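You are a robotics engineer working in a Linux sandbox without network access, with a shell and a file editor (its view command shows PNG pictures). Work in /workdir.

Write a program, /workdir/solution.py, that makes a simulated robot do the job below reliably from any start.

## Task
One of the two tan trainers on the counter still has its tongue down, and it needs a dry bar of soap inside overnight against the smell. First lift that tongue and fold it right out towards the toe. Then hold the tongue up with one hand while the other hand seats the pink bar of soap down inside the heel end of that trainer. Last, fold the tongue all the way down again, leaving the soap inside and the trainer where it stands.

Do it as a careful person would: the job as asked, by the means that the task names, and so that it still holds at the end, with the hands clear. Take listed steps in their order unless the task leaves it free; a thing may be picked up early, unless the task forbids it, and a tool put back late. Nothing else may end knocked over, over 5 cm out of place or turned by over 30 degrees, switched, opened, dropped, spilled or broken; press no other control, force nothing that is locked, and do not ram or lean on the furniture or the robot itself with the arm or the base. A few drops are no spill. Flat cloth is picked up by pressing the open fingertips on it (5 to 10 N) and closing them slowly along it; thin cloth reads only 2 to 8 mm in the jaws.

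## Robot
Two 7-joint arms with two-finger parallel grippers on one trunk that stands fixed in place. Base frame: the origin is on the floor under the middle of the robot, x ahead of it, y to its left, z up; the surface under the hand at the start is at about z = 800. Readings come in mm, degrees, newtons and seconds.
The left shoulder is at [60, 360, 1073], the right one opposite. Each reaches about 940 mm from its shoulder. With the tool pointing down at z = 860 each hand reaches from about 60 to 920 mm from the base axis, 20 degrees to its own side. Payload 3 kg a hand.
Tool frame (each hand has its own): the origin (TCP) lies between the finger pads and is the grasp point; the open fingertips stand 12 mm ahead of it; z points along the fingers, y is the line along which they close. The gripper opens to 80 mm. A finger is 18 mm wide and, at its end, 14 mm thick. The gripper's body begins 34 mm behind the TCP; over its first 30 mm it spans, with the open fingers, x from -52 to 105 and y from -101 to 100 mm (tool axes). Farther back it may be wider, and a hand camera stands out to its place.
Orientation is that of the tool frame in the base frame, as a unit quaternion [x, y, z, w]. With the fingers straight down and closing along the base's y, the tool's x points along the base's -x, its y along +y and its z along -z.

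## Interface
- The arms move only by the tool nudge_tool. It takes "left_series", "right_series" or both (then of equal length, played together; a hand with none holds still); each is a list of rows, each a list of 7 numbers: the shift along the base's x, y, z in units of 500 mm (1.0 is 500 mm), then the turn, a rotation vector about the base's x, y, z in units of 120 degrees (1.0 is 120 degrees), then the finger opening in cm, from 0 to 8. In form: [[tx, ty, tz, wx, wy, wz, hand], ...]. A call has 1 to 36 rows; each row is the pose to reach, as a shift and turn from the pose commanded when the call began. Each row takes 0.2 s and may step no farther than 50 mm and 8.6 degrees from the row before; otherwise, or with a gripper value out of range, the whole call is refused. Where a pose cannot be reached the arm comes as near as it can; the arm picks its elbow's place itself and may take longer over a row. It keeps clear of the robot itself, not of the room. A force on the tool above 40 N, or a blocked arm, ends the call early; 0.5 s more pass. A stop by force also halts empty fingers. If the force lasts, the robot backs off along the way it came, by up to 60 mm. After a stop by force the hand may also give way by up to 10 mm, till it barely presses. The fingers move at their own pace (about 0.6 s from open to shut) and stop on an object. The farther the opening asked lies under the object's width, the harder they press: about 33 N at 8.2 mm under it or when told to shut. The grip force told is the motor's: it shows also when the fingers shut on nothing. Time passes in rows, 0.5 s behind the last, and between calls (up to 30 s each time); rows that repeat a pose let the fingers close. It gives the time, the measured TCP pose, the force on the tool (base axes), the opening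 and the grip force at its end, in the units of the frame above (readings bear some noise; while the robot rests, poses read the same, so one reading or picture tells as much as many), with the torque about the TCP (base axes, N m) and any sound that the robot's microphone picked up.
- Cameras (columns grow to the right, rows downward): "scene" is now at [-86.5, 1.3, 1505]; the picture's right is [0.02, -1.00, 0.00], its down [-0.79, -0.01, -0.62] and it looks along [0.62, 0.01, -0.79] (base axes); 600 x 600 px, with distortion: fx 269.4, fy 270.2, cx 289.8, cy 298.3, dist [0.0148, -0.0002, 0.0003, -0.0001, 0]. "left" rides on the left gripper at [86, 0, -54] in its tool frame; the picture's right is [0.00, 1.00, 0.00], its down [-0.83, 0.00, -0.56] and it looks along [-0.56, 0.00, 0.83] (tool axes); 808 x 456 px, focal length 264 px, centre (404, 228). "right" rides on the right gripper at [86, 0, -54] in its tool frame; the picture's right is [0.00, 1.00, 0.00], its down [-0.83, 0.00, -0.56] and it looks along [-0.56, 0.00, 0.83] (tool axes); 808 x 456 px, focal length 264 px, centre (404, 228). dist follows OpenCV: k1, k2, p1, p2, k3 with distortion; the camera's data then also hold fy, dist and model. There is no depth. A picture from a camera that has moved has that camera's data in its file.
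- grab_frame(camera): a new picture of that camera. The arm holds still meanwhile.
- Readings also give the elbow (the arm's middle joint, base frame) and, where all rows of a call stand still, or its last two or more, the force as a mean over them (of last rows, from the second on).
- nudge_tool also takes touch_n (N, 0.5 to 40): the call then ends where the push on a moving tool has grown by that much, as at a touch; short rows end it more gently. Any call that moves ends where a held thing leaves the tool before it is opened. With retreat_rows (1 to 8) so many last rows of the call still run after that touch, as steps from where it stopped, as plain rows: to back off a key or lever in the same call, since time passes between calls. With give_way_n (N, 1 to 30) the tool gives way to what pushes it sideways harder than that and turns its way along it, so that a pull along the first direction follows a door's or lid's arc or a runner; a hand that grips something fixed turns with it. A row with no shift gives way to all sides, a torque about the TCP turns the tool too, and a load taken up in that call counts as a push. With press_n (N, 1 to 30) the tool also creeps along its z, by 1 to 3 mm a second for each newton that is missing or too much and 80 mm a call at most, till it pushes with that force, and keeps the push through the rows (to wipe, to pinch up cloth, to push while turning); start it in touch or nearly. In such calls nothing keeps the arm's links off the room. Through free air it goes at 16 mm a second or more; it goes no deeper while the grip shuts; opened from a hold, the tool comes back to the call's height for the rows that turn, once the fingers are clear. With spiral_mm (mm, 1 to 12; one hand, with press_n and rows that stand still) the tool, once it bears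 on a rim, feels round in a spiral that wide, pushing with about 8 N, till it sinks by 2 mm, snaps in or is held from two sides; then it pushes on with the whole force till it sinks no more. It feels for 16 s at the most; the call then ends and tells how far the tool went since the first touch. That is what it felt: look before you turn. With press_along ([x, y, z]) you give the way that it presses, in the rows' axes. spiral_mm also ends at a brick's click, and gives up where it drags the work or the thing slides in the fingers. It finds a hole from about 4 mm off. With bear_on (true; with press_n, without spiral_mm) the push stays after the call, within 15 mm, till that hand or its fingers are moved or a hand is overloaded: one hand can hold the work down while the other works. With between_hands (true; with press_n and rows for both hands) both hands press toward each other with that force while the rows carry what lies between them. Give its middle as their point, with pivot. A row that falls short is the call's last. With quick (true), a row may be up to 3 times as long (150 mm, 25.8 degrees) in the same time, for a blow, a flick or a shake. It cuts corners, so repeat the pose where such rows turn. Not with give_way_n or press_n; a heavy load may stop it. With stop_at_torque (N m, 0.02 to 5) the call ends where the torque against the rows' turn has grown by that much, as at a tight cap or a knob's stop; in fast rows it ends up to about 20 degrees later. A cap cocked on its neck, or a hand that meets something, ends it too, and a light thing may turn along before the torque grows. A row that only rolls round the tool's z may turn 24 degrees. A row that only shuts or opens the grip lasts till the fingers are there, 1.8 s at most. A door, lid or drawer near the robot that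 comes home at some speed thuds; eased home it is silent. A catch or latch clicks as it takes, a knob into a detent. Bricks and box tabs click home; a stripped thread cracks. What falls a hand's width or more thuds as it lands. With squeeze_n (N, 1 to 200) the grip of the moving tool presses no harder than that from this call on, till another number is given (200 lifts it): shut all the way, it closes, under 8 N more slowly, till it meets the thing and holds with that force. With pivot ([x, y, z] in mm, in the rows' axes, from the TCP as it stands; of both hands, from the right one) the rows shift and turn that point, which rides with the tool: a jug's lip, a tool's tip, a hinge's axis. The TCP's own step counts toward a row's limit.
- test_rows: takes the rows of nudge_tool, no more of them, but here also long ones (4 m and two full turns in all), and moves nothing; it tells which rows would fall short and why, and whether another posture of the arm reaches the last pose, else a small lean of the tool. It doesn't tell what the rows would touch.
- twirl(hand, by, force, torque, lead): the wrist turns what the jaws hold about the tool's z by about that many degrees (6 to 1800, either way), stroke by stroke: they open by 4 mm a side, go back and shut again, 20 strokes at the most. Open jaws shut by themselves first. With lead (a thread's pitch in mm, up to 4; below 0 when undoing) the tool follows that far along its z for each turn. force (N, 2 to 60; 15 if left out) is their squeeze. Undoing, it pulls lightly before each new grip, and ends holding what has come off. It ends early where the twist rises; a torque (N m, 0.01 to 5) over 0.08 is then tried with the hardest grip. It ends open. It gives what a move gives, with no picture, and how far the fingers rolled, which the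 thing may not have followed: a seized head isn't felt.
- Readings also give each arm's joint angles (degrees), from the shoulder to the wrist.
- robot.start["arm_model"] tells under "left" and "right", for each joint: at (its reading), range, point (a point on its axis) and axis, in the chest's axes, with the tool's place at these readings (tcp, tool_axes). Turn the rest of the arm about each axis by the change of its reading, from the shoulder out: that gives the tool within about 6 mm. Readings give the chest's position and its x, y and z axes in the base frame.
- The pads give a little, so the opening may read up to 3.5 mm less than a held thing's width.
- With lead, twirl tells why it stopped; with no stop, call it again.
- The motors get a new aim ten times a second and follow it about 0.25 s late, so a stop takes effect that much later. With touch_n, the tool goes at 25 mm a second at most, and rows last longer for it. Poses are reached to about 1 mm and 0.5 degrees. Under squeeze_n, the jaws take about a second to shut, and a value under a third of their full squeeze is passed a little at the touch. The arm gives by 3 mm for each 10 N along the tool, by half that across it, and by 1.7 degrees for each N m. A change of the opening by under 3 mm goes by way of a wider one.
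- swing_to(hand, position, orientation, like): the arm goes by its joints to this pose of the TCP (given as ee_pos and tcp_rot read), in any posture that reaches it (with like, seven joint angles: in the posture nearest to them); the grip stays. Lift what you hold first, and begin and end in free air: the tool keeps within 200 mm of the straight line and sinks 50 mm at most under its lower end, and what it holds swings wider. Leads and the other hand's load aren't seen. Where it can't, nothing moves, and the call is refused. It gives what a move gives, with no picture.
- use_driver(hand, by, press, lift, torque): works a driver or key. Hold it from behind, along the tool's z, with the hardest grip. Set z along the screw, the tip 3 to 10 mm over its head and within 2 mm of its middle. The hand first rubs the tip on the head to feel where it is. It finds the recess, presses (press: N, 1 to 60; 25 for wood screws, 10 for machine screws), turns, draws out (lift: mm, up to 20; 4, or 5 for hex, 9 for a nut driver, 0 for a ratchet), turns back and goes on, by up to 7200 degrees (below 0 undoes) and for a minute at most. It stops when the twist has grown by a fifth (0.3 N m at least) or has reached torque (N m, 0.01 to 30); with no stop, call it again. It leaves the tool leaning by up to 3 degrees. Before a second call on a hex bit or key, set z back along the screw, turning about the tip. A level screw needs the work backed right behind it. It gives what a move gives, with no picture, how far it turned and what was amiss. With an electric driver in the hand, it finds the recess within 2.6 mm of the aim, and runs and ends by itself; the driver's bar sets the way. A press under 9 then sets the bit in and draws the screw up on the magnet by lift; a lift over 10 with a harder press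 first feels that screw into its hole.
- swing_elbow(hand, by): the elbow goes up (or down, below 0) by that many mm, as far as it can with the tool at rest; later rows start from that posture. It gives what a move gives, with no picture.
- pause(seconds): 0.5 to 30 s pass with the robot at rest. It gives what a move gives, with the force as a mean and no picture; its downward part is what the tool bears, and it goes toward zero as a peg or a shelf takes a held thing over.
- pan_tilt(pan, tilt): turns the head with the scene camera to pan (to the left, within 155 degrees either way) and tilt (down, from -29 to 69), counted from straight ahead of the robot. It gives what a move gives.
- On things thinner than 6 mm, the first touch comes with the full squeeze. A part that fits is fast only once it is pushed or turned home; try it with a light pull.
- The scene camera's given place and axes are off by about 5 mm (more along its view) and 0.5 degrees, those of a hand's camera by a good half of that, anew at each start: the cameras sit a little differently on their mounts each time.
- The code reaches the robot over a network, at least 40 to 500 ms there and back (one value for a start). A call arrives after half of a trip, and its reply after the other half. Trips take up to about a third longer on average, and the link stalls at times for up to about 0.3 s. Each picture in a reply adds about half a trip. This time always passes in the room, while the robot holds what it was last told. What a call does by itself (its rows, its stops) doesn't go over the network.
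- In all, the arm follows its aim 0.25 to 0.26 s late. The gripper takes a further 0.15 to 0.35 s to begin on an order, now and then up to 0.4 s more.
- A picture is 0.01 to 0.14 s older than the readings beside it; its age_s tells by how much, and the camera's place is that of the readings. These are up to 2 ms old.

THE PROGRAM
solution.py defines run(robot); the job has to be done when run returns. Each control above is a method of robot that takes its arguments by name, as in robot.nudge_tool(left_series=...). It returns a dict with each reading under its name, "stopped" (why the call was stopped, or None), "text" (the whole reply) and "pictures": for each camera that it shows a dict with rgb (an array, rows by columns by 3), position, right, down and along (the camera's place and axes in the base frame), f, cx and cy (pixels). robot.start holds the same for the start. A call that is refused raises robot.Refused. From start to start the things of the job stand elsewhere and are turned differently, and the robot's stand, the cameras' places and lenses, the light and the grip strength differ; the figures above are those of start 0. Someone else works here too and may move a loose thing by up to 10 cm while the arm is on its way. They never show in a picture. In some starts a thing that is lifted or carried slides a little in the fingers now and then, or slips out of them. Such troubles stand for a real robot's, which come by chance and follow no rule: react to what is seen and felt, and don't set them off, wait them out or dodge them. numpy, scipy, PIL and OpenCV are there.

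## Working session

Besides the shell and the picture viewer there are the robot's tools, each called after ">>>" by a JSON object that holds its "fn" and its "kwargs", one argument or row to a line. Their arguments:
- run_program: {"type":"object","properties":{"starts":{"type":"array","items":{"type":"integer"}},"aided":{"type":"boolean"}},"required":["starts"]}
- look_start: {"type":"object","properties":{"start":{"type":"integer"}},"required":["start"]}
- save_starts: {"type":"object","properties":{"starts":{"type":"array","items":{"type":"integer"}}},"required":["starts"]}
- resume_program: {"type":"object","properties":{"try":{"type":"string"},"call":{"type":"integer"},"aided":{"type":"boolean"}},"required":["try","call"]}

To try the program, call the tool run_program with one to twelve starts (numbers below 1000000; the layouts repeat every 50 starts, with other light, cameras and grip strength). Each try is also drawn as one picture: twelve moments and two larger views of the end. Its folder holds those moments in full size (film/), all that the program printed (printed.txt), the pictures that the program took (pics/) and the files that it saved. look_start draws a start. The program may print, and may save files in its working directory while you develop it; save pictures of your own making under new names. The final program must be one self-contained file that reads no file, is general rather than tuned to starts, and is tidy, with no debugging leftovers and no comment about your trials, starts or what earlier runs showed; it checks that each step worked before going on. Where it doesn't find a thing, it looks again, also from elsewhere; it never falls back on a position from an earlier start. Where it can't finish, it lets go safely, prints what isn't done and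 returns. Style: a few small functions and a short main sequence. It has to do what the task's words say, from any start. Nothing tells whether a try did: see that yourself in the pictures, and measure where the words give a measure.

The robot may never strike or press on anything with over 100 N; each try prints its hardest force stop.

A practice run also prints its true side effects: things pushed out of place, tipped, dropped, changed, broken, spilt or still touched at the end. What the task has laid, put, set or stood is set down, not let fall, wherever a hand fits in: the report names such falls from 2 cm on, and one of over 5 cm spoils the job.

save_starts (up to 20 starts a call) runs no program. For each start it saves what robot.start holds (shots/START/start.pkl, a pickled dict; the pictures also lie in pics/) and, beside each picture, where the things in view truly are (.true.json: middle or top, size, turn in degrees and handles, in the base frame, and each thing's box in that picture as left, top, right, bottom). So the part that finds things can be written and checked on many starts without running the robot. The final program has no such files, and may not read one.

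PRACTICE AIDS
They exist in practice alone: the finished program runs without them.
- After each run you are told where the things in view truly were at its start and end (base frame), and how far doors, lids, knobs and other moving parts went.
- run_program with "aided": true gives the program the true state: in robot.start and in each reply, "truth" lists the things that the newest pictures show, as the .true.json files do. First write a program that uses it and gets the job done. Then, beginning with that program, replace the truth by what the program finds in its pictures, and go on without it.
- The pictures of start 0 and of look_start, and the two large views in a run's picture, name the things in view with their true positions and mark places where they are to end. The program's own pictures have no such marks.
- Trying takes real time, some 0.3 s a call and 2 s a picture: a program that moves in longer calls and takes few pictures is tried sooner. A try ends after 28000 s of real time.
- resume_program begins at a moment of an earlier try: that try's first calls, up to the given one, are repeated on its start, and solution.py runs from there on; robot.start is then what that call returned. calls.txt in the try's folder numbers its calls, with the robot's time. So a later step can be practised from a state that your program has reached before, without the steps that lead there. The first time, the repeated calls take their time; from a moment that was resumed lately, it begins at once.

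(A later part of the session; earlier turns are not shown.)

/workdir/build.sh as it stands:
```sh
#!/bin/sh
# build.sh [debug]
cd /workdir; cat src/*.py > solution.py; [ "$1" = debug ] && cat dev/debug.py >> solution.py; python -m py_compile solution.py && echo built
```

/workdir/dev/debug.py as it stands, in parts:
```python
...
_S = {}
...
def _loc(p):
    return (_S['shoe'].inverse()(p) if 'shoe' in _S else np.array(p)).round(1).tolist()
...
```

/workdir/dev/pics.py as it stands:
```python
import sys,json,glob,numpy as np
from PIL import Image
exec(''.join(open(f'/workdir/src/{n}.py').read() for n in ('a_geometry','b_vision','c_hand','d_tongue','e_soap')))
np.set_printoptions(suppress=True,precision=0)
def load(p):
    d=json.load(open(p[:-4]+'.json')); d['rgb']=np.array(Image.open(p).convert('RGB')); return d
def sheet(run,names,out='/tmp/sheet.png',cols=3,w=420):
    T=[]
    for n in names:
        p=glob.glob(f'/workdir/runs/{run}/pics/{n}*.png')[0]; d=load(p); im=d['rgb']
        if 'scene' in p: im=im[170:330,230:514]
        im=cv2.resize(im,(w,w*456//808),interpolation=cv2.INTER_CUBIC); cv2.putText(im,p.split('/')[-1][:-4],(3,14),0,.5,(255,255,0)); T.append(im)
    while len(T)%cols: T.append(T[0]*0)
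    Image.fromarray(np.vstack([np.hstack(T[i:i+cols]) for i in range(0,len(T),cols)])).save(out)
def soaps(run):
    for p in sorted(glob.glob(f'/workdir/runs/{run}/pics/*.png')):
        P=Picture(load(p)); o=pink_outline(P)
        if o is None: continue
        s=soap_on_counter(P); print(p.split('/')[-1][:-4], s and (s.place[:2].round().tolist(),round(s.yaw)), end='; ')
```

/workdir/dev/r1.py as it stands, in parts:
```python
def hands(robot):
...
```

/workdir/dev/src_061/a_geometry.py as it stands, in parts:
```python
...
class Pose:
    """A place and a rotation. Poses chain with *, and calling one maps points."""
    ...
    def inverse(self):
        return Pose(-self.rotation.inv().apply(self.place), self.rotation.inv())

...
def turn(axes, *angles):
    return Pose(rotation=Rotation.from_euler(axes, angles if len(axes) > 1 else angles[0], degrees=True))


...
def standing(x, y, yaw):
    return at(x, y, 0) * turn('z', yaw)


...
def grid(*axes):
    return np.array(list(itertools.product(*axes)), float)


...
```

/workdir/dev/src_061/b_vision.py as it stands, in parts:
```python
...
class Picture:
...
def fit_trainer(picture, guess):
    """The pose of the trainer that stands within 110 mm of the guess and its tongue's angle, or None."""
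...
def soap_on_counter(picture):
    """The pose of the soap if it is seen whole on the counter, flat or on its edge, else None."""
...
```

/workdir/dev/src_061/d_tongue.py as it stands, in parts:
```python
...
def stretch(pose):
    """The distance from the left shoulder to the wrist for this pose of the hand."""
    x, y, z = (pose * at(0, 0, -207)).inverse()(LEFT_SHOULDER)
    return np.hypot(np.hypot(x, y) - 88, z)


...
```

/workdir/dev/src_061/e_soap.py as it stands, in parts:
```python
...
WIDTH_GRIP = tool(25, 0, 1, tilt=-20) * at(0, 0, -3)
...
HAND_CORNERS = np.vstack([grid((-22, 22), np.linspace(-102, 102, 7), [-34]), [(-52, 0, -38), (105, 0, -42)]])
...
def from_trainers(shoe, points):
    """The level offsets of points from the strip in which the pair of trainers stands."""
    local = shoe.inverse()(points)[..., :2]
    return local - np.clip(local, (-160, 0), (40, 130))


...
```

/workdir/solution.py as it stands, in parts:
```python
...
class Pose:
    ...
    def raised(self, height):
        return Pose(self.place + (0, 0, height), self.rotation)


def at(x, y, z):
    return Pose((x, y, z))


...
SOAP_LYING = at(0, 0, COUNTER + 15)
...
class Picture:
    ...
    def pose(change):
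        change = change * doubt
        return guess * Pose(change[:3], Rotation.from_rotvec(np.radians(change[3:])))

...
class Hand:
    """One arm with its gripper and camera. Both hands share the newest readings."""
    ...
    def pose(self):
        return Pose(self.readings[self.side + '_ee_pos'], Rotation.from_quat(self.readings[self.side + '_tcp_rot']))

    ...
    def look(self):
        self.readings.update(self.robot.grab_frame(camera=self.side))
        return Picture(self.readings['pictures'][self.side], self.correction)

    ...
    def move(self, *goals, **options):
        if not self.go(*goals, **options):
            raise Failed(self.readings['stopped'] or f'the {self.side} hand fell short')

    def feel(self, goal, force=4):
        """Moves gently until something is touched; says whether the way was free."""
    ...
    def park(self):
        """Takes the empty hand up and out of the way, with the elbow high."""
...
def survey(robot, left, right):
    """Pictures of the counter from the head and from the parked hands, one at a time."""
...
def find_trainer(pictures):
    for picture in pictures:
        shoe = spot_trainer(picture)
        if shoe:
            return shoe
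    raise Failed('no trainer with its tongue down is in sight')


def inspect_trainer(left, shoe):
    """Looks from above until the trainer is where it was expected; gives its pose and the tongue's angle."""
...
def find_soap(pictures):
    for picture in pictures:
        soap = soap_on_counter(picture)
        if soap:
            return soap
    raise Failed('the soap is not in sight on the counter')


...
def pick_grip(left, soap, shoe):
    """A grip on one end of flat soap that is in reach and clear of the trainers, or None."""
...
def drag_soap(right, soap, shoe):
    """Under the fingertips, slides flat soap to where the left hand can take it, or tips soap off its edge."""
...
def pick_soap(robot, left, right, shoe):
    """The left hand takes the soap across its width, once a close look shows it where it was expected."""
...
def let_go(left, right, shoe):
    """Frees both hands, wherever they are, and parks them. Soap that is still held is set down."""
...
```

View /workdir/runs/062_start720/film.png

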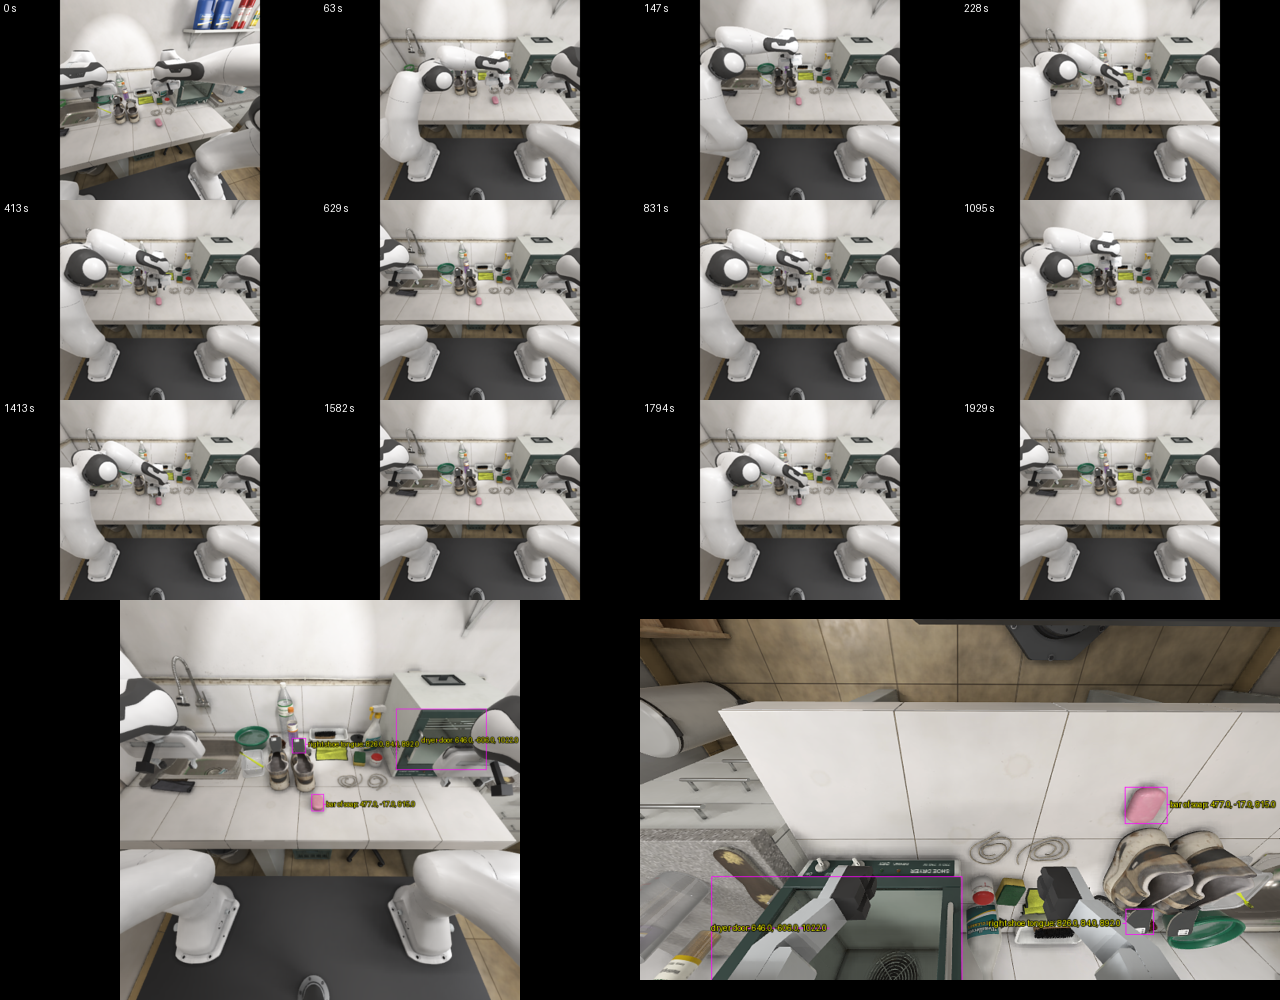

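```bash
cd /workdir && cat dev/ex.sh dev/r1.py dev/debug.py dev/ts.sh; ls runs/062_start720/pics | sed -n 10,30p; python - <<'E'
exec(open('/workdir/dev/pics.py').read())
shoe=None
for p in sorted(glob.glob('/workdir/runs/062_start720/pics/*left.png'))[:16]:
    P=Picture(load(p)); s=soap_on_counter(P)
    f=fit_trainer(P,standing(757,70,8))
    print(p.split('/')[-1], s and (s.place.round().tolist(),round(s.yaw)), f and (f[0].place.round().tolist(),round(f[0].yaw),f[1]))
E
```

```text
#!/bin/sh
cd /workdir; cat src/*.py dev/debug.py dev/r1.py dev/r2.py > solution.py

def hands(robot):
    R = dict(robot.start); out = []
    for side in ('left', 'right'):
        h = Hand.__new__(Hand); h.robot, h.side, h.readings = robot, side, R; h.correction = Pose()
        h.opening = 80 if h.width > 75 else 0; out.append(h)
        h.load = None if h.opening else 'tongue' if h.width > 58 else 'soap width' if h.width > 40 else 'soap thickness'
    _S['readings'] = R
    return out


# ---- development tracing
np.set_printoptions(suppress=True, linewidth=200, precision=1)
_S = {}
def _log(t):
    with open('trace.txt', 'a') as f: f.write(t + '\n')
def _thing(name):
    for t in _S['readings'].get('truth', []):
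        if t['name'] == name: return t
def _pp(p):
    return None if p is None else f"{p.place.round(1).tolist()} yaw {p.yaw:.1f}"
def _loc(p):
    return (_S['shoe'].inverse()(p) if 'shoe' in _S else np.array(p)).round(1).tolist()
def _truth():
    s, g = _thing('bar of soap'), _thing('right shoe tongue')
    return (f" | soap {_loc(s['centre'])} y{s['yaw']:.0f} t{s['tilt']} z{s['foot_top_z']}" if s else '') + (f" tongue {g['now']} {_loc(g['pivot'])[:2]}" if g else '')
def _wrap(name, show, owner=None):
    f = getattr(owner, name) if owner else globals()[name]
    def g(*a, **k):
        try: r = f(*a, **k)
        except Exception as e:
            _log(f"  {name} RAISED {type(e).__name__} {e}"); raise
        t = show(r, *a, **k)
        if t is not None: _log(f"{_S['readings']['t']:5.0f} {name} {t}")
        return r
    setattr(owner, name, g) if owner else globals().__setitem__(name, g)
_init = Hand.__init__
def _i(self, robot, side, readings):
    _S['readings'] = readings; _S[side] = self; _init(self, robot, side, readings)
Hand.__init__ = _i
def _ft(r, p, g):
    if r: _S['shoe'] = r[0]
    return (f"{_pp(r[0])} angle {r[1]}" if r else 'None') + _truth()
_wrap('fit_trainer', _ft)
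def _fs(r, ps, g, d):
    e = g.inverse() * r[0]
    return f"{_loc(r[0].place)} yaw {r[0].yaw:.0f} misfit {r[1]:.1f} vs guess {e.place} {e.rotation.as_rotvec(degrees=True)}" + _truth()
_wrap('fit_soap', _fs)
_wrap('feel', lambda r, h, goal, **k: f"{h.side} {r} at {_loc(h.pose.place)} off {h.pose.place - goal.place} F {h.force} w {h.width}" + _truth(), Hand)
_wrap('grip', lambda r, h, o, **k: f"{h.side} {o} -> {h.width}", Hand)
_wrap('soap_in_trainer', lambda r, *a: f"{r if r is None else round(r, 1)}" + _truth())
_wrap('go', lambda r, h, *g, **k: (f"{h.side} {r} at {_loc(h.pose.place)} goal {_loc(g[-1].place)} rot {np.degrees((h.pose.rotation * g[-1].rotation.inv()).magnitude()):.1f} F {h.force} w {h.width} stop {h.readings['stopped']} {'' if h.readings['stopped'] or r else ''}" + _truth()) if (not r and 'touch_n' not in k) or 'press_n' in k else None, Hand)
_wrap('pick_grip', lambda r, l, s, sh: None if r else 'None for ' + _pp(s))

for _n in ('pick_soap', 'hand_over', 'hold_tongue', 'lower_soap', 'lay_flat', 'drag_soap', 'close_tongue', 'open_tongue'): _wrap(_n, lambda r, *a, **k: 'done' + _truth())
_wrap('lift_elbow', lambda r, h: f"{h.side} {h.readings[h.side + '_elbow']} {np.round(h.readings[h.side + '_joint angles']).astype(int).tolist()} {h.readings['stopped']}", Hand)
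for _n in ('let_go', 'set_down', 'draw_back'): _wrap(_n, lambda r, *a, **k: 'done' + _truth())
_wrap('shows_lettering', lambda r, *a: str(r) + _truth())
_go = Hand.go
def _g(h, *g, **k):
    r = _go(h, *g, **k)
    s = h.readings['stopped']
    if s and 'as much as was asked' not in s and 'touch_n' in k: _log(f"{h.readings['t']:5.0f} STOP {h.side} at {_loc(h.pose.place)} {s} F {h.force}" + _truth())
    return r
Hand.go = _g
_g2 = Hand.go
def _gw(h, *g, **k):
    r = _g2(h, *g, **k)
    L = _S.get('left')
    if L is not None and L.load == 'tongue':
        if abs(L.width - _S.get('lw', 0)) > 1.5:
            _S['lw'] = L.width
            _log(f"{h.readings['t']:5.0f} LEFTW {L.width} F {L.force} after {h.side} to {_loc(h.pose.place)} {list(k)}" + _truth())
    else: _S['lw'] = 0
    return r
Hand.go = _gw
#!/bin/sh
# compact trace: ts.sh run_start [pattern] [width]
grep -v 'lift_elbow' /workdir/runs/$1/trace.txt | grep -E "${2:-.}" | sed -E 's/ off \[[^]]*\]//; s/ F \[[^]]*\]//; s/ goal \[[^]]*\] rot [0-9.]*//; s/ z\[[0-9., ]*\]//; s/\.0\b//g; s/ stop None//; s/ vs guess \[[^]]*\] \[[^]]*\]//; s/; the commanded pose is now the measured one//; s/([0-9])\.[0-9]+/\1/g; s/, /,/g; s/  */ /g' | cut -c1-${3:-150}
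011_left.png
034_left.json
034_left.png
036_left.json
036_left.png
037_left.json
037_left.png
045_scene.json
045_scene.png
049_left.json
049_left.png
060_left.json
060_left.png
061_right.json
061_right.png
075_left.json
075_left.png
1005_left.json
1005_left.png
1008_left.json
1008_left.png
000_left.png ([489.0, -173.0, 815.0], 8) ([759.0, 76.0, 0.0], 9, 0)
011_left.png None ([759.0, 73.0, 0.0], 8, 0)
034_left.png None ([760.0, 74.0, 0.0], 9, 152)
036_left.png None ([760.0, 73.0, 0.0], 9, 152)
037_left.png None ([760.0, 74.0, 0.0], 9, 152)
049_left.png ([488.0, -174.0, 815.0], 7) None
060_left.png None ([781.0, -13.0, 0.0], 24, 0)
075_left.png None ([760.0, 73.0, 0.0], 9, 152)
1005_left.png ([477.0, -16.0, 815.0], 5) None
1008_left.png ([477.0, -16.0, 815.0], 5) None
1019_left.png ([477.0, -17.0, 815.0], 5) None
1026_left.png None ([765.0, 74.0, 0.0], 10, 160)
1027_left.png None ([765.0, 74.0, 0.0], 10, 160)
1036_left.png ([477.0, -16.0, 815.0], 5) None
1047_left.png ([477.0, -16.0, 815.0], 5) None
104_left.png None ([760.0, 73.0, 0.0], 9, 152)
```

```bash
cd /workdir && python - <<'E'
exec(open('/workdir/dev/pics.py').read())
sheet('062_start720',['084_','090_','093_','104_','107_','118_'] if glob.glob('/workdir/runs/062_start720/pics/084_*') else ['090_','093_','104_','107_','118_','121_'])
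import re
shoe=standing(760,73,9)
ps=sorted(glob.glob('/workdir/runs/062_start720/pics/*left.png'),key=lambda p:int(p.split('/')[-1].split('_')[0]))
for p in ps[7:24]:
    P=Picture(load(p)); s=soap_on_counter(P)
    if s:
        g=s*WIDTH_GRIP if abs(s.yaw)<90 else s*turn('z',180)*WIDTH_GRIP
        print(p.split('/')[-1], s.place.round().tolist(),round(s.yaw), shoe.inverse()(s.place).round(), np.linalg.norm(from_trainers(shoe, g(HAND_CORNERS)), axis=1).min().round())
    else: print(p.split('/')[-1], None)
E
```

```text
Traceback (most recent call last):
  File "<stdin>", line 2, in <module>
  File "<string>", line 10, in sheet
IndexError: list index out of range
```

View /tmp/sheet.png

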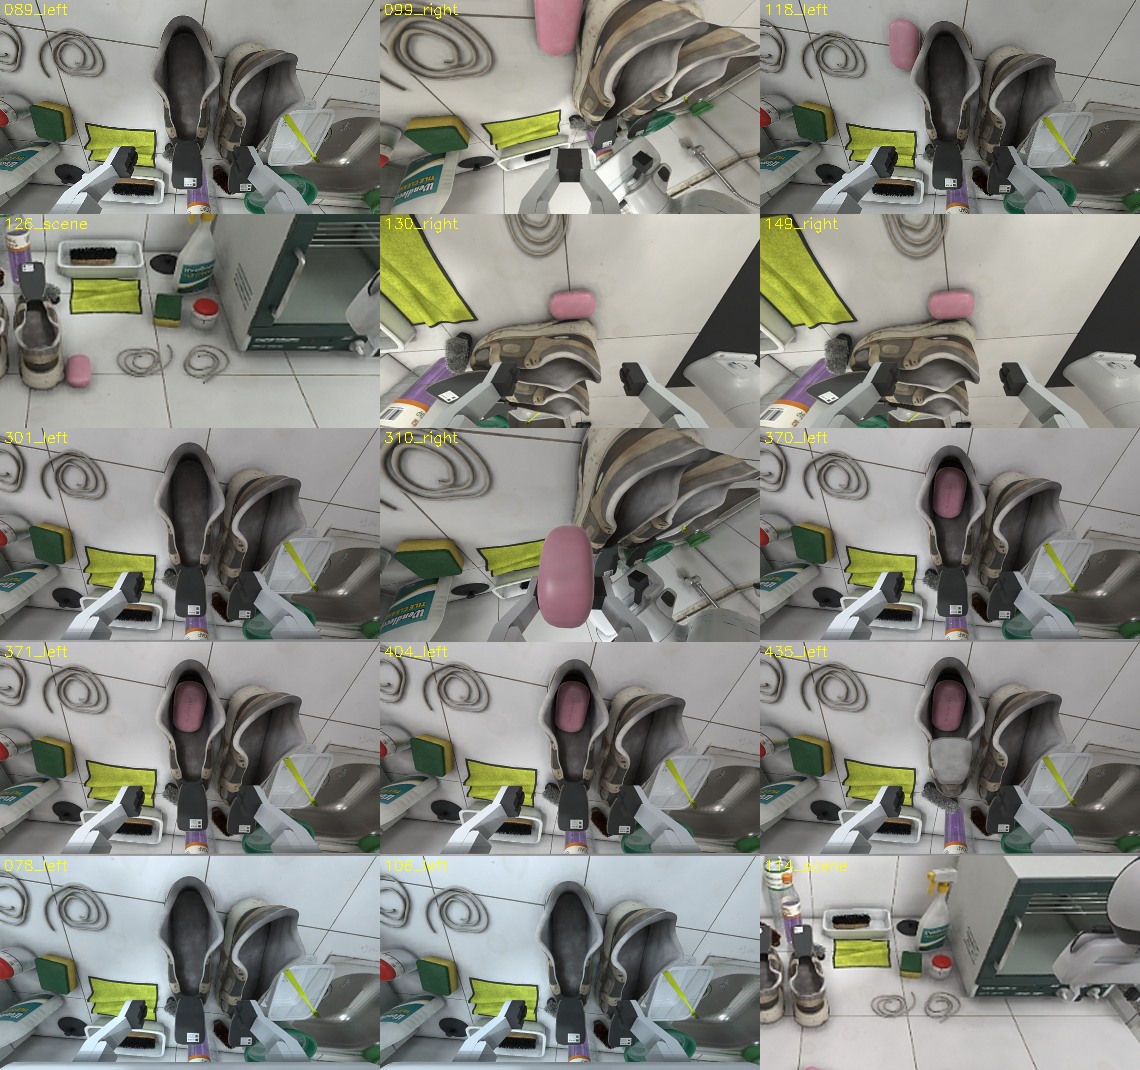

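```bash
cd /workdir && python - <<'E'
exec(open('/workdir/dev/pics.py').read())
shoe=standing(760,73,9)
ps=sorted(glob.glob('/workdir/runs/062_start720/pics/*.png'),key=lambda p:int(p.split('/')[-1].split('_')[0]))
print([p.split('/')[-1][:-4] for p in ps[10:34]])
for p in ps[12:34]:
    P=Picture(load(p)); s=soap_on_counter(P)
    if s:
        g=s*WIDTH_GRIP if abs(s.yaw)<90 else s*turn('z',180)*WIDTH_GRIP
        print(p.split('/')[-1], s.place.round().tolist(),round(s.yaw), shoe.inverse()(s.place).round(), np.linalg.norm(from_trainers(shoe, g(HAND_CORNERS)), axis=1).min().round())
    else: print(p.split('/')[-1], None)
sheet('062_start720',[p.split('/')[-1][:-4] for p in ps[14:20]])
E
```

```text
['060_left', '061_right', '075_left', '104_left', '105_left', '112_scene', '115_left', '127_left', '131_left', '143_left', '146_left', '156_left', '159_left', '171_left', '175_left', '187_left', '190_left', '202_left', '210_left', '211_left', '217_scene', '220_left', '232_left', '235_left']
075_left.png None
104_left.png None
105_left.png None
112_scene.png [478.0, -18.0, 815.0] -175 [-293.  -46.  815.] 68.0
115_left.png [477.0, -16.0, 815.0] 5 [-294.  -44.  815.] 68.0
127_left.png [477.0, -16.0, 815.0] 5 [-294.  -44.  815.] 68.0
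131_left.png [477.0, -16.0, 815.0] 5 [-294.  -44.  815.] 68.0
143_left.png [477.0, -16.0, 815.0] 5 [-294.  -44.  815.] 68.0
146_left.png [477.0, -16.0, 815.0] 5 [-294.  -44.  815.] 68.0
156_left.png [476.0, -16.0, 815.0] 5 [-294.  -44.  815.] 68.0
159_left.png [477.0, -17.0, 815.0] 5 [-294.  -44.  815.] 68.0
171_left.png [477.0, -16.0, 815.0] 5 [-294.  -44.  815.] 68.0
175_left.png [477.0, -16.0, 815.0] 5 [-294.  -44.  815.] 68.0
187_left.png [477.0, -16.0, 815.0] 5 [-294.  -44.  815.] 68.0
190_left.png [477.0, -16.0, 815.0] 5 [-294.  -44.  815.] 68.0
202_left.png [477.0, -16.0, 815.0] 5 [-294.  -44.  815.] 68.0
210_left.png None
211_left.png None
217_scene.png [478.0, -18.0, 815.0] -175 [-293.  -46.  815.] 68.0
220_left.png [477.0, -16.0, 815.0] 5 [-294.  -44.  815.] 68.0
232_left.png [477.0, -16.0, 815.0] 5 [-294.  -44.  815.] 68.0
235_left.png [477.0, -16.0, 815.0] 5 [-294.  -44.  815.] 68.0
```

View /tmp/sheet.png

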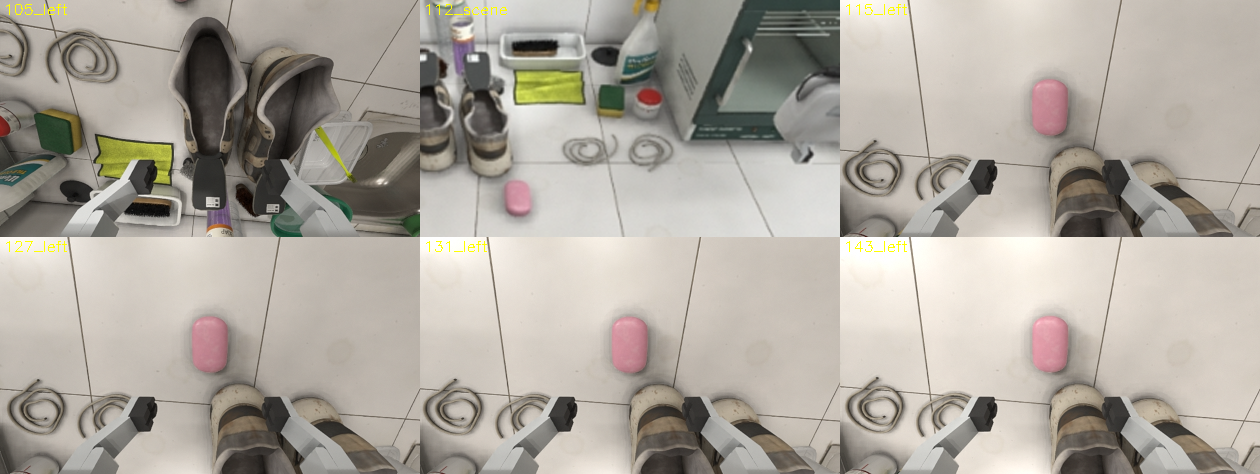

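```bash
cd /workdir && cat > dev/r2.py <<'E'

def run(robot):
    left, right = hands(robot)
    _S['left'], _S['right'] = left, right
    shoe, _ = inspect_trainer(left, standing(760, 73, 9))
    left.park()
    soap = find_soap(survey(robot, left, right))
    print(_loc(soap.place), soap.yaw)
    grip = pick_grip(left, soap, shoe)
    if grip:
        left.move(grip.raised(180), grip.raised(130))
        grip = pick_grip(left, soap_on_counter(left.look()), shoe)
        left.move(grip.raised(40))
        print(left.feel(grip), _loc(left.pose.place), _loc(grip.place), left.force, left.readings['left_moment'])
        left.look()
        robot.grab_frame(camera='scene')
        right.look()
        left.move(grip.raised(130))
E
dev/ex.sh
for s in $(ls -d runs/060_start* | xargs -n1 basename); do echo $s; grep -v lift_elbow runs/$s/trace.txt | grep -B3 -A5 'lower_soap' | sed -E 's/ off \[[^]]*\]//; s/ goal \[[^]]*\] rot [0-9.]*//; s/ stop None//; s/ tongue .*//; s/, /,/g; s/  */ /g' | grep -v LEFTW | cut -c1-170 | sed -n 3,7p; done; cat dev/facedown.py
```

```text
060_start50
 141 feel right False at [-140.3,-3.9,886.2] F [-0.8 -0.8 1.6] w 28.3 | soap [-144.9,-4.0,872.0] y11 t84 z[832.0,913.0]
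 150 lower_soap done | soap [-144.1,-5.1,864.0] y9 t84 z[830.0,898.0]
 159 feel right False at [-141.9,-3.0,907.5] F [-0.2 0.1 0.4] w 4.4 | soap [-143.1,-5.2,864.0] y9 t84 z[829.0,898.0]
 168 feel right False at [-142.2,-18.3,905.8] F [ 0.1 -0.1 0.4] w 4.4 | soap [-143.1,-5.2,864.0] y9 t84 z[830.0,898.0]
 174 go right True at [-139.5,14.6,899.1] F [-0.2 -2. 1.6] w 4.3 | soap [-138.5,6.3,858.0] y13 t137 z[824.0,892.0]
060_start54
 135 feel right False at [-139.5,-4.0,885.6] F [ 1.7 -1.6 0.2] w 27.9 | soap [-143.3,-4.6,872.0] y12 t84 z[832.0,912.0]
 143 lower_soap done | soap [-144.5,-5.4,864.0] y10 t84 z[831.0,897.0]
 152 feel right False at [-141.4,-3.4,907.5] F [-1.1 -0.1 1.2] w 3.7 | soap [-142.5,-5.7,864.0] y10 t84 z[829.0,898.0]
 160 feel right False at [-142.2,-19.2,905.6] F [-0.6 0.2 -0.8] w 3.7 | soap [-142.5,-5.7,864.0] y10 t84 z[830.0,898.0]
 167 go right True at [-139.3,15.3,896.6] F [0.6 0.1 0.4] w 3.7 | soap [-139.5,7.0,857.0] y14 t141 z[824.0,891.0]
060_start55
 128 feel right False at [-141.4,-2.7,886.2] F [-1.2 0.9 0.9] w 28.4 | soap [-144.7,-3.6,871.0] y13 t85 z[832.0,911.0]
 136 lower_soap done | soap [-146.8,-4.2,864.0] y13 t84 z[830.0,898.0]
 144 feel right False at [-141.8,-3.5,907.2] F [-1. -0.5 1.1] w 4.5 | soap [-146.8,-4.2,864.0] y13 t84 z[830.0,898.0]
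 152 feel right False at [-142.4,-18.0,905.8] F [0.9 0.3 0.2] w 4.5 | soap [-146.8,-4.2,864.0] y13 t84 z[830.0,898.0]
 158 go right True at [-140.6,14.2,900.9] F [-0.1 -0.2 0.1] w 4.5 | soap [-141.9,7.1,858.0] y16 t138 z[824.0,892.0]
060_start60
 130 feel right False at [-142.2,-2.7,885.5] F [-0.1 -0.2 0.1] w 27.5 | soap [-145.9,-3.0,871.0] y-169 t95 z[831.0,911.0]
 138 lower_soap done | soap [-144.9,-3.1,864.0] y-169 t95 z[830.0,898.0]
 146 feel right False at [-141.9,-2.9,907.4] F [-0.3 1.2 0.2] w 2.9 | soap [-143.9,-3.3,864.0] y-168 t95 z[830.0,898.0]
 153 feel right False at [-141.6,-18.6,905.5] F [-0.3 -0.3 1.1] w 2.9 | soap [-143.9,-3.3,864.0] y-169 t95 z[830.0,898.0]
 159 go right True at [-140.0,14.3,898.3] F [ 1.1 -0.2 -0.2] w 2.9 | soap [-140.5,6.3,858.0] y-166 t147 z[826.0,890.0]
060_start81
 144 feel right False at [-141.4,-3.6,886.3] F [-0.4 -2.6 0.6] w 27.8 | soap [-144.8,-3.8,873.0] y-171 t94 z[833.0,913.0]
 153 lower_soap done | soap [-149.9,-4.2,864.0] y-170 t95 z[830.0,899.0]
 163 feel right False at [-141.1,-2.8,907.1] F [-0.2 0. 0.7] w 3.6 | soap [-149.9,-4.2,864.0] y-169 t95 z[830.0,898.0]
 172 feel right False at [-142.0,-18.3,905.5] F [ 1.3 -0.2 0.8] w 3.6 | soap [-149.9,-4.2,864.0] y-169 t95 z[830.0,899.0]
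 178 go right True at [-139.8,14.2,898.1] F [ 0.4 -1.4 0.7] w 3.2 | soap [-146.6,5.5,859.0] y-164 t146 z[827.0,891.0]
060_start99
 134 feel right False at [-141.1,-3.4,885.9] F [0.1 0.2 0. ] w 27.8 | soap [-145.2,-4.1,873.0] y6 t87 z[833.0,912.0]
 143 lower_soap done | soap [-144.2,-4.2,864.0] y6 t84 z[830.0,898.0]
 151 feel right False at [-141.6,-3.7,907.3] F [ 0.6 -1.4 -0.5] w 3.8 | soap [-144.2,-4.2,864.0] y6 t84 z[830.0,898.0]
 159 feel right False at [-141.6,-18.3,905.8] F [-0.1 -1. -0.1] w 3.6 | soap [-143.2,-4.3,864.0] y6 t84 z[830.0,898.0]
 165 go right True at [-140.3,14.5,900.1] F [ 0.6 0.6 -0.1] w 3.6 | soap [-140.4,6.6,858.0] y11 t137 z[824.0,892.0]

# ---- always tip the soap to the left; stop after seating
def shows_lettering(*a): return False
_work = work_at_heel
def work_at_heel(*a):
    try: _work(*a)
    except Failed as e: _log(f'FAILED {e}')
    raise KeyboardInterrupt
_run = run
def run(robot):
    try: _run(robot)
    except KeyboardInterrupt: pass
```

>>> {"fn": "resume_program", "kwargs": {
  "try": "062_start720",
  "call": 88,
  "aided": true
}}

```text
start 720: the program ran to its end; ended at 165 s after 8 calls; force stops 0; side effects: soap bar tipped; picture: runs/063_start720/film.png
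truly, at the start (base frame, mm): right shoe tongue middle [702.0, 65.0, 904.0], turned to -0.0 degrees (shut 0.0, open 160.0); bar of soap middle [489.0, -174.0, 815.0], turned 7.0 degrees; inside of the right trainer top [695.0, 61.0, 836.0], turned 8.0 degrees; shoelace middle [633.0, -191.0, 802.0]; left tan trainer middle [711.0, 192.0, 861.0], turned 10.0 degrees; shoelace middle [632.0, -335.0, 802.0]; right tan trainer middle [694.0, 63.0, 861.0], turned 8.0 degrees; toothbrush middle [738.0, 338.0, 863.0], turned 51.0 degrees; left shoe tongue middle [836.0, 214.0, 892.0], turned to 159.7 degrees (shut 0.0, open 160.0); clear plastic box middle [747.0, 337.0, 830.0], turned -78.0 degrees; dial middle [770.0, -350.0, 848.0], turned to 0.0 degrees (shut 0.0, open 355.0); dryer door middle [646.0, -606.0, 1022.0], turned to 0.0 degrees (shut 0.0, open 115.0)
truly, at the end (base frame, mm): right shoe tongue middle [819.0, 81.0, 900.0], turned to 152.4 degrees (shut 0.0, open 160.0); bar of soap middle [466.0, -18.0, 815.0], turned -7.0 degrees; inside of the right trainer top [695.0, 62.0, 836.0], turned 7.0 degrees; dryer door middle [646.0, -606.0, 1022.0], turned to 0.0 degrees (shut 0.0, open 115.0)
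truly, parts that move: right shoe tongue turns from 0 (shut) to 160 (open) degrees: -0 at the start, -0 to 159.7 on the way, 152.4 at the end; left shoe tongue turns from 0 (shut) to 160 (open) degrees: 159.7 at the start, 159.7 to 159.7 on the way, 159.7 at the end; dial turns from 0 (shut) to 355 (open) degrees: 0 at the start, 0 to 0 on the way, 0 at the end; dryer door turns from 0 (shut) to 115 (open) degrees: 0 at the start, 0 to 0 on the way, 0 at the end; tile cleaner bottle trigger turns from 0 (shut) to 20 (open) degrees: -0 at the start, -0 to -0 on the way, -0 at the end
[-303.1, -53.4, 815.0] 174.0062348094706
```

```bash
cd /workdir && for s in 060_start54 060_start50 060_start60; do echo $s; grep -v lift_elbow runs/$s/trace.txt | grep -A12 'lower_soap' | sed -E 's/ off \[[^]]*\]//; s/ goal \[[^]]*\] rot [0-9.]*//; s/ stop None//; s/ tongue .*//; s/, /,/g; s/  */ /g' | grep -v LEFTW | cut -c1-170 | sed -n 4,12p; done
cat > dev/behind.py <<'E'

# ---- stage the soap behind the heel, then pick it
_SPOTS = {20: (-294, -44), 16: (-296, -20), 0: (-300, -60), 28: (-305, 0), 47: (-290, -90), 41: (-310, -44), 27: (-280, -120), 4: (-300, 40)}
def run(robot):
    global free_spot
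    readings = dict(robot.start)
    left, right = Hand(robot, 'left', readings), Hand(robot, 'right', readings)
    left.park(); right.park()
    shoe, _ = inspect_trainer(left, find_trainer(survey(robot, left, right)))
    left.park()
    soap = find_soap(survey(robot, left, right))
    key = min(_XY, key=lambda k: np.hypot(*(np.array(_XY[k]) - soap.place[:2])))
    spot = shoe * at(*_SPOTS[key], 0)
    keep, free_spot = free_spot, lambda s: spot
    for _ in range(2):
        drag_soap(right, soap, standing(2000, 0, 0))
        soap = find_soap(survey(robot, left, right))
        if np.linalg.norm((soap.place - spot.place)[:2]) < 6: break
    free_spot = keep
    print('staged', _loc(soap.place), round(soap.yaw - shoe.yaw), 'grip' if pick_grip(left, soap, shoe) else 'no grip')
    try: pick_soap(robot, left, right, shoe); print('picked', readings['t'])
    except Failed as e: print(e)
    let_go(left, right, shoe)
_XY = {20: (489, -174), 16: (433, -129), 0: (370, -86), 28: (374, -14), 47: (400, -122), 41: (396, -212), 27: (372, -92), 4: (334, -31)}
E
cat src/*.py dev/debug.py dev/behind.py > solution.py
```

```text
060_start54
 167 go right True at [-139.3,15.3,896.6] F [0.6 0.1 0.4] w 3.7 | soap [-139.5,7.0,857.0] y14 t141 z[824.0,891.0]
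 178 feel right False at [-136.6,5.9,880.5] F [-0.7 0. 0.6] w 3.7 | soap [-135.7,5.4,850.0] y13 t172 z[829.0,871.0]
 181 go right True at [-145.7,-0.8,879.5] F [2.6 0. 7.2] w 3.9 | soap [-136.8,4.5,850.0] y13 t168 z[826.0,874.0]
 193 feel right False at [-142.3,0.3,880.1] F [0. 1.1 1.7] w 4.0 | soap [-137.0,3.5,850.0] y13 t168 z[826.0,874.0]
 193 lay_flat done | soap [-137.0,3.5,850.0] y13 t168 z[826.0,874.0]
060_start50
 174 go right True at [-139.5,14.6,899.1] F [-0.2 -2. 1.6] w 4.3 | soap [-138.5,6.3,858.0] y13 t137 z[824.0,892.0]
 188 feel right False at [-137.4,6.3,881.5] F [-0.5 -0.2 0.3] w 4.5 | soap [-135.8,3.9,850.0] y12 t175 z[831.0,869.0]
 192 go right True at [-144.8,-0.4,879.6] F [3.1 0.3 7.6] w 4.5 | soap [-139.1,2.3,850.0] y11 t168 z[826.0,874.0]
 204 feel right False at [-142.1,-0.2,880.0] F [0. 0.4 0.8] w 4.5 | soap [-139.1,2.3,850.0] y11 t168 z[827.0,874.0]
 204 lay_flat done | soap [-139.1,2.3,850.0] y11 t168 z[827.0,874.0]
060_start60
 159 go right True at [-140.0,14.3,898.3] F [ 1.1 -0.2 -0.2] w 2.9 | soap [-140.5,6.3,858.0] y-166 t147 z[826.0,890.0]
 170 feel right False at [-136.9,6.2,880.3] F [ 0.8 -0.7 1.6] w 2.9 | soap [-137.0,2.8,850.0] y-166 t175 z[832.0,869.0]
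 173 go right True at [-145.5,0.4,880.7] F [4.9 3.5 8.3] w 2.9 | soap [-145.7,-2.0,851.0] y-166 t175 z[832.0,869.0]
 184 feel right False at [-141.2,0.9,881.0] F [0.2 0.4 0.1] w 3.3 | soap [-145.7,-2.0,851.0] y-166 t175 z[832.0,870.0]
 184 lay_flat done | soap [-145.7,-2.0,851.0] y-166 t175 z[832.0,870.0]
```

>>> {"fn": "run_program", "kwargs": {
  "starts": [20],
  "aided": true
}}

```text
start 20: the program ran to its end; ended at 156 s after 90 calls; force stops 0; side effects: none; picture: runs/064_start20/film.png
truly, at the start (base frame, mm): right shoe tongue middle [702.0, 65.0, 904.0], turned to -0.0 degrees (shut 0.0, open 160.0); bar of soap middle [489.0, -174.0, 815.0], turned 7.0 degrees; inside of the right trainer top [695.0, 61.0, 836.0], turned 8.0 degrees; toothbrush middle [738.0, 338.0, 863.0], turned 51.0 degrees; shoelace middle [633.0, -191.0, 802.0]; shoelace middle [632.0, -335.0, 802.0]; clear plastic box middle [747.0, 337.0, 830.0], turned -78.0 degrees; left tan trainer middle [711.0, 192.0, 861.0], turned 10.0 degrees; left shoe tongue middle [836.0, 214.0, 892.0], turned to 159.7 degrees (shut 0.0, open 160.0); tile cleaner bottle trigger middle [897.0, -306.0, 1025.0], turned to -0.0 degrees (shut 0.0, open 20.0); spray head middle [869.0, 633.0, 1105.0], turned to 0.0 degrees (shut -25.0, open 30.0); clear lid middle [746.0, 341.0, 802.0], turned -78.0 degrees; dial middle [770.0, -350.0, 848.0], turned to 0.0 degrees (shut 0.0, open 355.0); sponge middle [800.0, -265.0, 816.0]; right tan trainer middle [694.0, 63.0, 861.0], turned 8.0 degrees; kitchen timer middle [770.0, -350.0, 817.0], turned -100.0 degrees
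truly, at the end (base frame, mm): right shoe tongue middle [702.0, 65.0, 904.0], turned to -0.0 degrees (shut 0.0, open 160.0); bar of soap middle [419.0, -139.0, 815.0], turned -1.0 degrees; inside of the right trainer top [695.0, 61.0, 836.0], turned 8.0 degrees; dryer door middle [646.0, -606.0, 1022.0], turned to 0.0 degrees (shut 0.0, open 115.0)
truly, parts that move: right shoe tongue turns from 0 (shut) to 160 (open) degrees: -0 at the start, -0 to -0 on the way, -0 at the end; left shoe tongue turns from 0 (shut) to 160 (open) degrees: 159.7 at the start, 159.7 to 159.7 on the way, 159.7 at the end; tile cleaner bottle trigger turns from 0 (shut) to 20 (open) degrees: -0 at the start, -0 to -0 on the way, -0 at the end; spray head turns from -25 (shut) to 30 (open) degrees: 0 at the start, 0 to 0 on the way, 0 at the end; dial turns from 0 (shut) to 355 (open) degrees: 0 at the start, 0 to 0 on the way, 0 at the end; dryer door turns from 0 (shut) to 115 (open) degrees: 0 at the start, 0 to 0 on the way, 0 at the end
staged [-280.7, -49.3, 815.0] 165 no grip
picked 132.8
```

```bash
cd /workdir && cat > dev/probe.py <<'E'

# ---- the empty left hand goes down at made-up soap poses near the heels
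def run(robot):
    readings = dict(robot.start)
    left, right = Hand(robot, 'left', readings), Hand(robot, 'right', readings)
    left.park(); right.park()
    shoe, _ = inspect_trainer(left, find_trainer(survey(robot, left, right)))
    for u, v, yaw in ((-294, -44, -4), (-304, -44, -4), (-314, -44, -4), (-312, 0, 0), (-324, 0, 0), (-334, 0, 0), (-290, -70, 30), (-305, -80, 30), (-320, -44, -30), (-335, -44, -30)):
        grip = shoe * standing(u, v, yaw) * SOAP_LYING * WIDTH_GRIP
        clear = np.linalg.norm(from_trainers(shoe, grip(HAND_CORNERS)), axis=1).min()
        left.move(grip.raised(180), grip.raised(130))
        free = left.feel(grip, force=3)
        print((u, v, yaw), 'clear', round(clear), 'free', free, 'short by', round(left.pose.place[2] - grip.place[2]), 'F', left.force, 'M', readings['left_moment'])
        left.move(grip.raised(130))
        if not free: shoe, _ = inspect_trainer(left, shoe)
E
cat src/*.py dev/debug.py dev/probe.py > solution.py
```

```text
(no output)
```

>>> {"fn": "run_program", "kwargs": {
  "starts": [20],
  "aided": true
}}

```text
start 20: the program ran to its end; ended at 206 s after 84 calls; force stops 0; side effects: none; picture: runs/065_start20/film.png
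truly, at the start (base frame, mm): right shoe tongue middle [702.0, 65.0, 904.0], turned to -0.0 degrees (shut 0.0, open 160.0); bar of soap middle [489.0, -174.0, 815.0], turned 7.0 degrees; inside of the right trainer top [695.0, 61.0, 836.0], turned 8.0 degrees; toothbrush middle [738.0, 338.0, 863.0], turned 51.0 degrees; shoelace middle [633.0, -191.0, 802.0]; shoelace middle [632.0, -335.0, 802.0]; clear plastic box middle [747.0, 337.0, 830.0], turned -78.0 degrees; left tan trainer middle [711.0, 192.0, 861.0], turned 10.0 degrees; left shoe tongue middle [836.0, 214.0, 892.0], turned to 159.7 degrees (shut 0.0, open 160.0); tile cleaner bottle trigger middle [897.0, -306.0, 1025.0], turned to -0.0 degrees (shut 0.0, open 20.0); spray head middle [869.0, 633.0, 1105.0], turned to 0.0 degrees (shut -25.0, open 30.0); clear lid middle [746.0, 341.0, 802.0], turned -78.0 degrees; dial middle [770.0, -350.0, 848.0], turned to 0.0 degrees (shut 0.0, open 355.0); sponge middle [800.0, -265.0, 816.0]; right tan trainer middle [694.0, 63.0, 861.0], turned 8.0 degrees; kitchen timer middle [770.0, -350.0, 817.0], turned -100.0 degrees
truly, at the end (base frame, mm): right shoe tongue middle [702.0, 65.0, 904.0], turned to -0.0 degrees (shut 0.0, open 160.0); bar of soap middle [489.0, -174.0, 815.0], turned 7.0 degrees; right tan trainer middle [694.0, 63.0, 861.0], turned 8.0 degrees; shoelace middle [633.0, -191.0, 802.0]; left tan trainer middle [711.0, 192.0, 861.0], turned 10.0 degrees; shoelace middle [632.0, -335.0, 802.0]; dryer door middle [646.0, -606.0, 1022.0], turned to 0.0 degrees (shut 0.0, open 115.0); sponge middle [800.0, -265.0, 816.0]
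truly, parts that move: right shoe tongue turns from 0 (shut) to 160 (open) degrees: -0 at the start, -0 to -0 on the way, -0 at the end; left shoe tongue turns from 0 (shut) to 160 (open) degrees: 159.7 at the start, 159.7 to 159.7 on the way, 159.7 at the end; tile cleaner bottle trigger turns from 0 (shut) to 20 (open) degrees: -0 at the start, -0 to -0 on the way, -0 at the end; spray head turns from -25 (shut) to 30 (open) degrees: 0 at the start, 0 to 0 on the way, 0 at the end; dial turns from 0 (shut) to 355 (open) degrees: 0 at the start, 0 to 0 on the way, 0 at the end; dryer door turns from 0 (shut) to 115 (open) degrees: 0 at the start, 0 to 0 on the way, 0 at the end
(-294, -44, -4) clear 68 free False short by 29 F [0.4 0.  0.1] M [-0.01, 0.01, 0.0]
(-304, -44, -4) clear 75 free False short by 12 F [-2.   0.2  1.2] M [0.04, -0.15, 0.08]
(-314, -44, -4) clear 83 free True short by 0 F [ 0.2  0.3 -0.1] M [0.03, 0.0, -0.02]
(-312, 0, 0) clear 64 free False short by 39 F [-1.1 -1.   0.9] M [0.02, -0.12, -0.04]
(-324, 0, 0) clear 76 free True short by -1 F [ 0.6 -0.3 -0.6] M [0.01, -0.01, 0.03]
(-334, 0, 0) clear 86 free True short by 0 F [-0.1  1.9  0.6] M [0.04, 0.0, 0.01]
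(-290, -70, 30) clear 60 free False short by 49 F [-2.5  0.  -0.5] M [0.04, -0.05, 0.07]
(-305, -80, 30) clear 78 free True short by 0 F [-0.4  0.2 -0.3] M [-0.02, -0.01, -0.02]
(-320, -44, -30) clear 58 free False short by 38 F [-0.8  0.7  1.3] M [0.02, -0.12, 0.08]
(-335, -44, -30) clear 73 free True short by -1 F [ 0.3 -0.2  0.3] M [-0.03, -0.01, 0.0]
```

```bash
cd /workdir; python - <<'E'
exec(open('/workdir/dev/pics.py').read())
shoe=Pose()
P=[((-294,-44,-4),29),((-304,-44,-4),12),((-314,-44,-4),0),((-312,0,0),39),((-324,0,0),0),((-334,0,0),0),((-290,-70,30),49),((-305,-80,30),0),((-320,-44,-30),38),((-335,-44,-30),0)]
for zz in (-70,-80,-90):
    H=np.vstack([grid((-22,22),np.linspace(-102,102,7),(-34,zz)),[(-52,0,-38),(-52,0,zz),(105,0,-42)]])
    print(zz,[(int(np.linalg.norm(from_trainers(shoe,(standing(*p)*SOAP_LYING*WIDTH_GRIP)(H)),axis=1).min()),b) for p,b in P])
# every layout: does the start need a drag; is the free spot always pickable
import pickle,os
for zz in (-34,-70,-80):
    H=np.vstack([grid((-22,22),np.linspace(-102,102,7),(-34,zz)),[(-52,0,-38),(-52,0,zz),(105,0,-42)]])
    def ok(shoe,soap):
        for end in (soap,soap*turn('z',180)):
            g=end*WIDTH_GRIP
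            if abs(end.yaw)<110 and np.linalg.norm(from_trainers(shoe,g(H)),axis=1).min()>64 and stretch(g.raised(140))<711: return True
        return False
    need=[];bad={}
    for d in sorted(glob.glob('/workdir/shots/*')):
        n=int(os.path.basename(d))
        T={}
        for f in glob.glob(d+'/pics/*.true.json'):
            j=json.load(open(f)); j=j['things'] if isinstance(j,dict) else j
            for t in j: T[t['name']]=t
        if 'right shoe tongue' not in T or 'bar of soap' not in T or 'inside of the right trainer' not in T: continue
        yaw=T['inside of the right trainer']['yaw']; sh=standing(*T['right shoe tongue']['pivot'][:2],yaw)
        s=T['bar of soap']
        if not ok(sh,standing(*s['centre'][:2],s['yaw'])*SOAP_LYING): need.append(n)
        b=[a for a in range(-90,90,5) if not ok(sh,free_spot(sh)*turn('z',a)*SOAP_LYING)]
        if b: bad[n]=(b[0],b[-1],len(b))
    print(zz,'drag',sorted(need),'free spot bad',bad)
E
ls shots | wc -l
```

```text
-70 [(56, 29), (66, 12), (75, 0), (53, 39), (65, 0), (75, 0), (48, 49), (66, 0), (47, 38), (62, 0)]
-80 [(53, 29), (63, 12), (72, 0), (49, 39), (61, 0), (71, 0), (45, 49), (63, 0), (44, 38), (59, 0)]
-90 [(49, 29), (59, 12), (69, 0), (46, 39), (58, 0), (68, 0), (42, 49), (59, 0), (41, 38), (56, 0)]
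-34 drag [23, 35, 42] free spot bad {}
-70 drag [23, 35, 42, 46] free spot bad {}
-80 drag [23, 35, 42, 46] free spot bad {}
50
```

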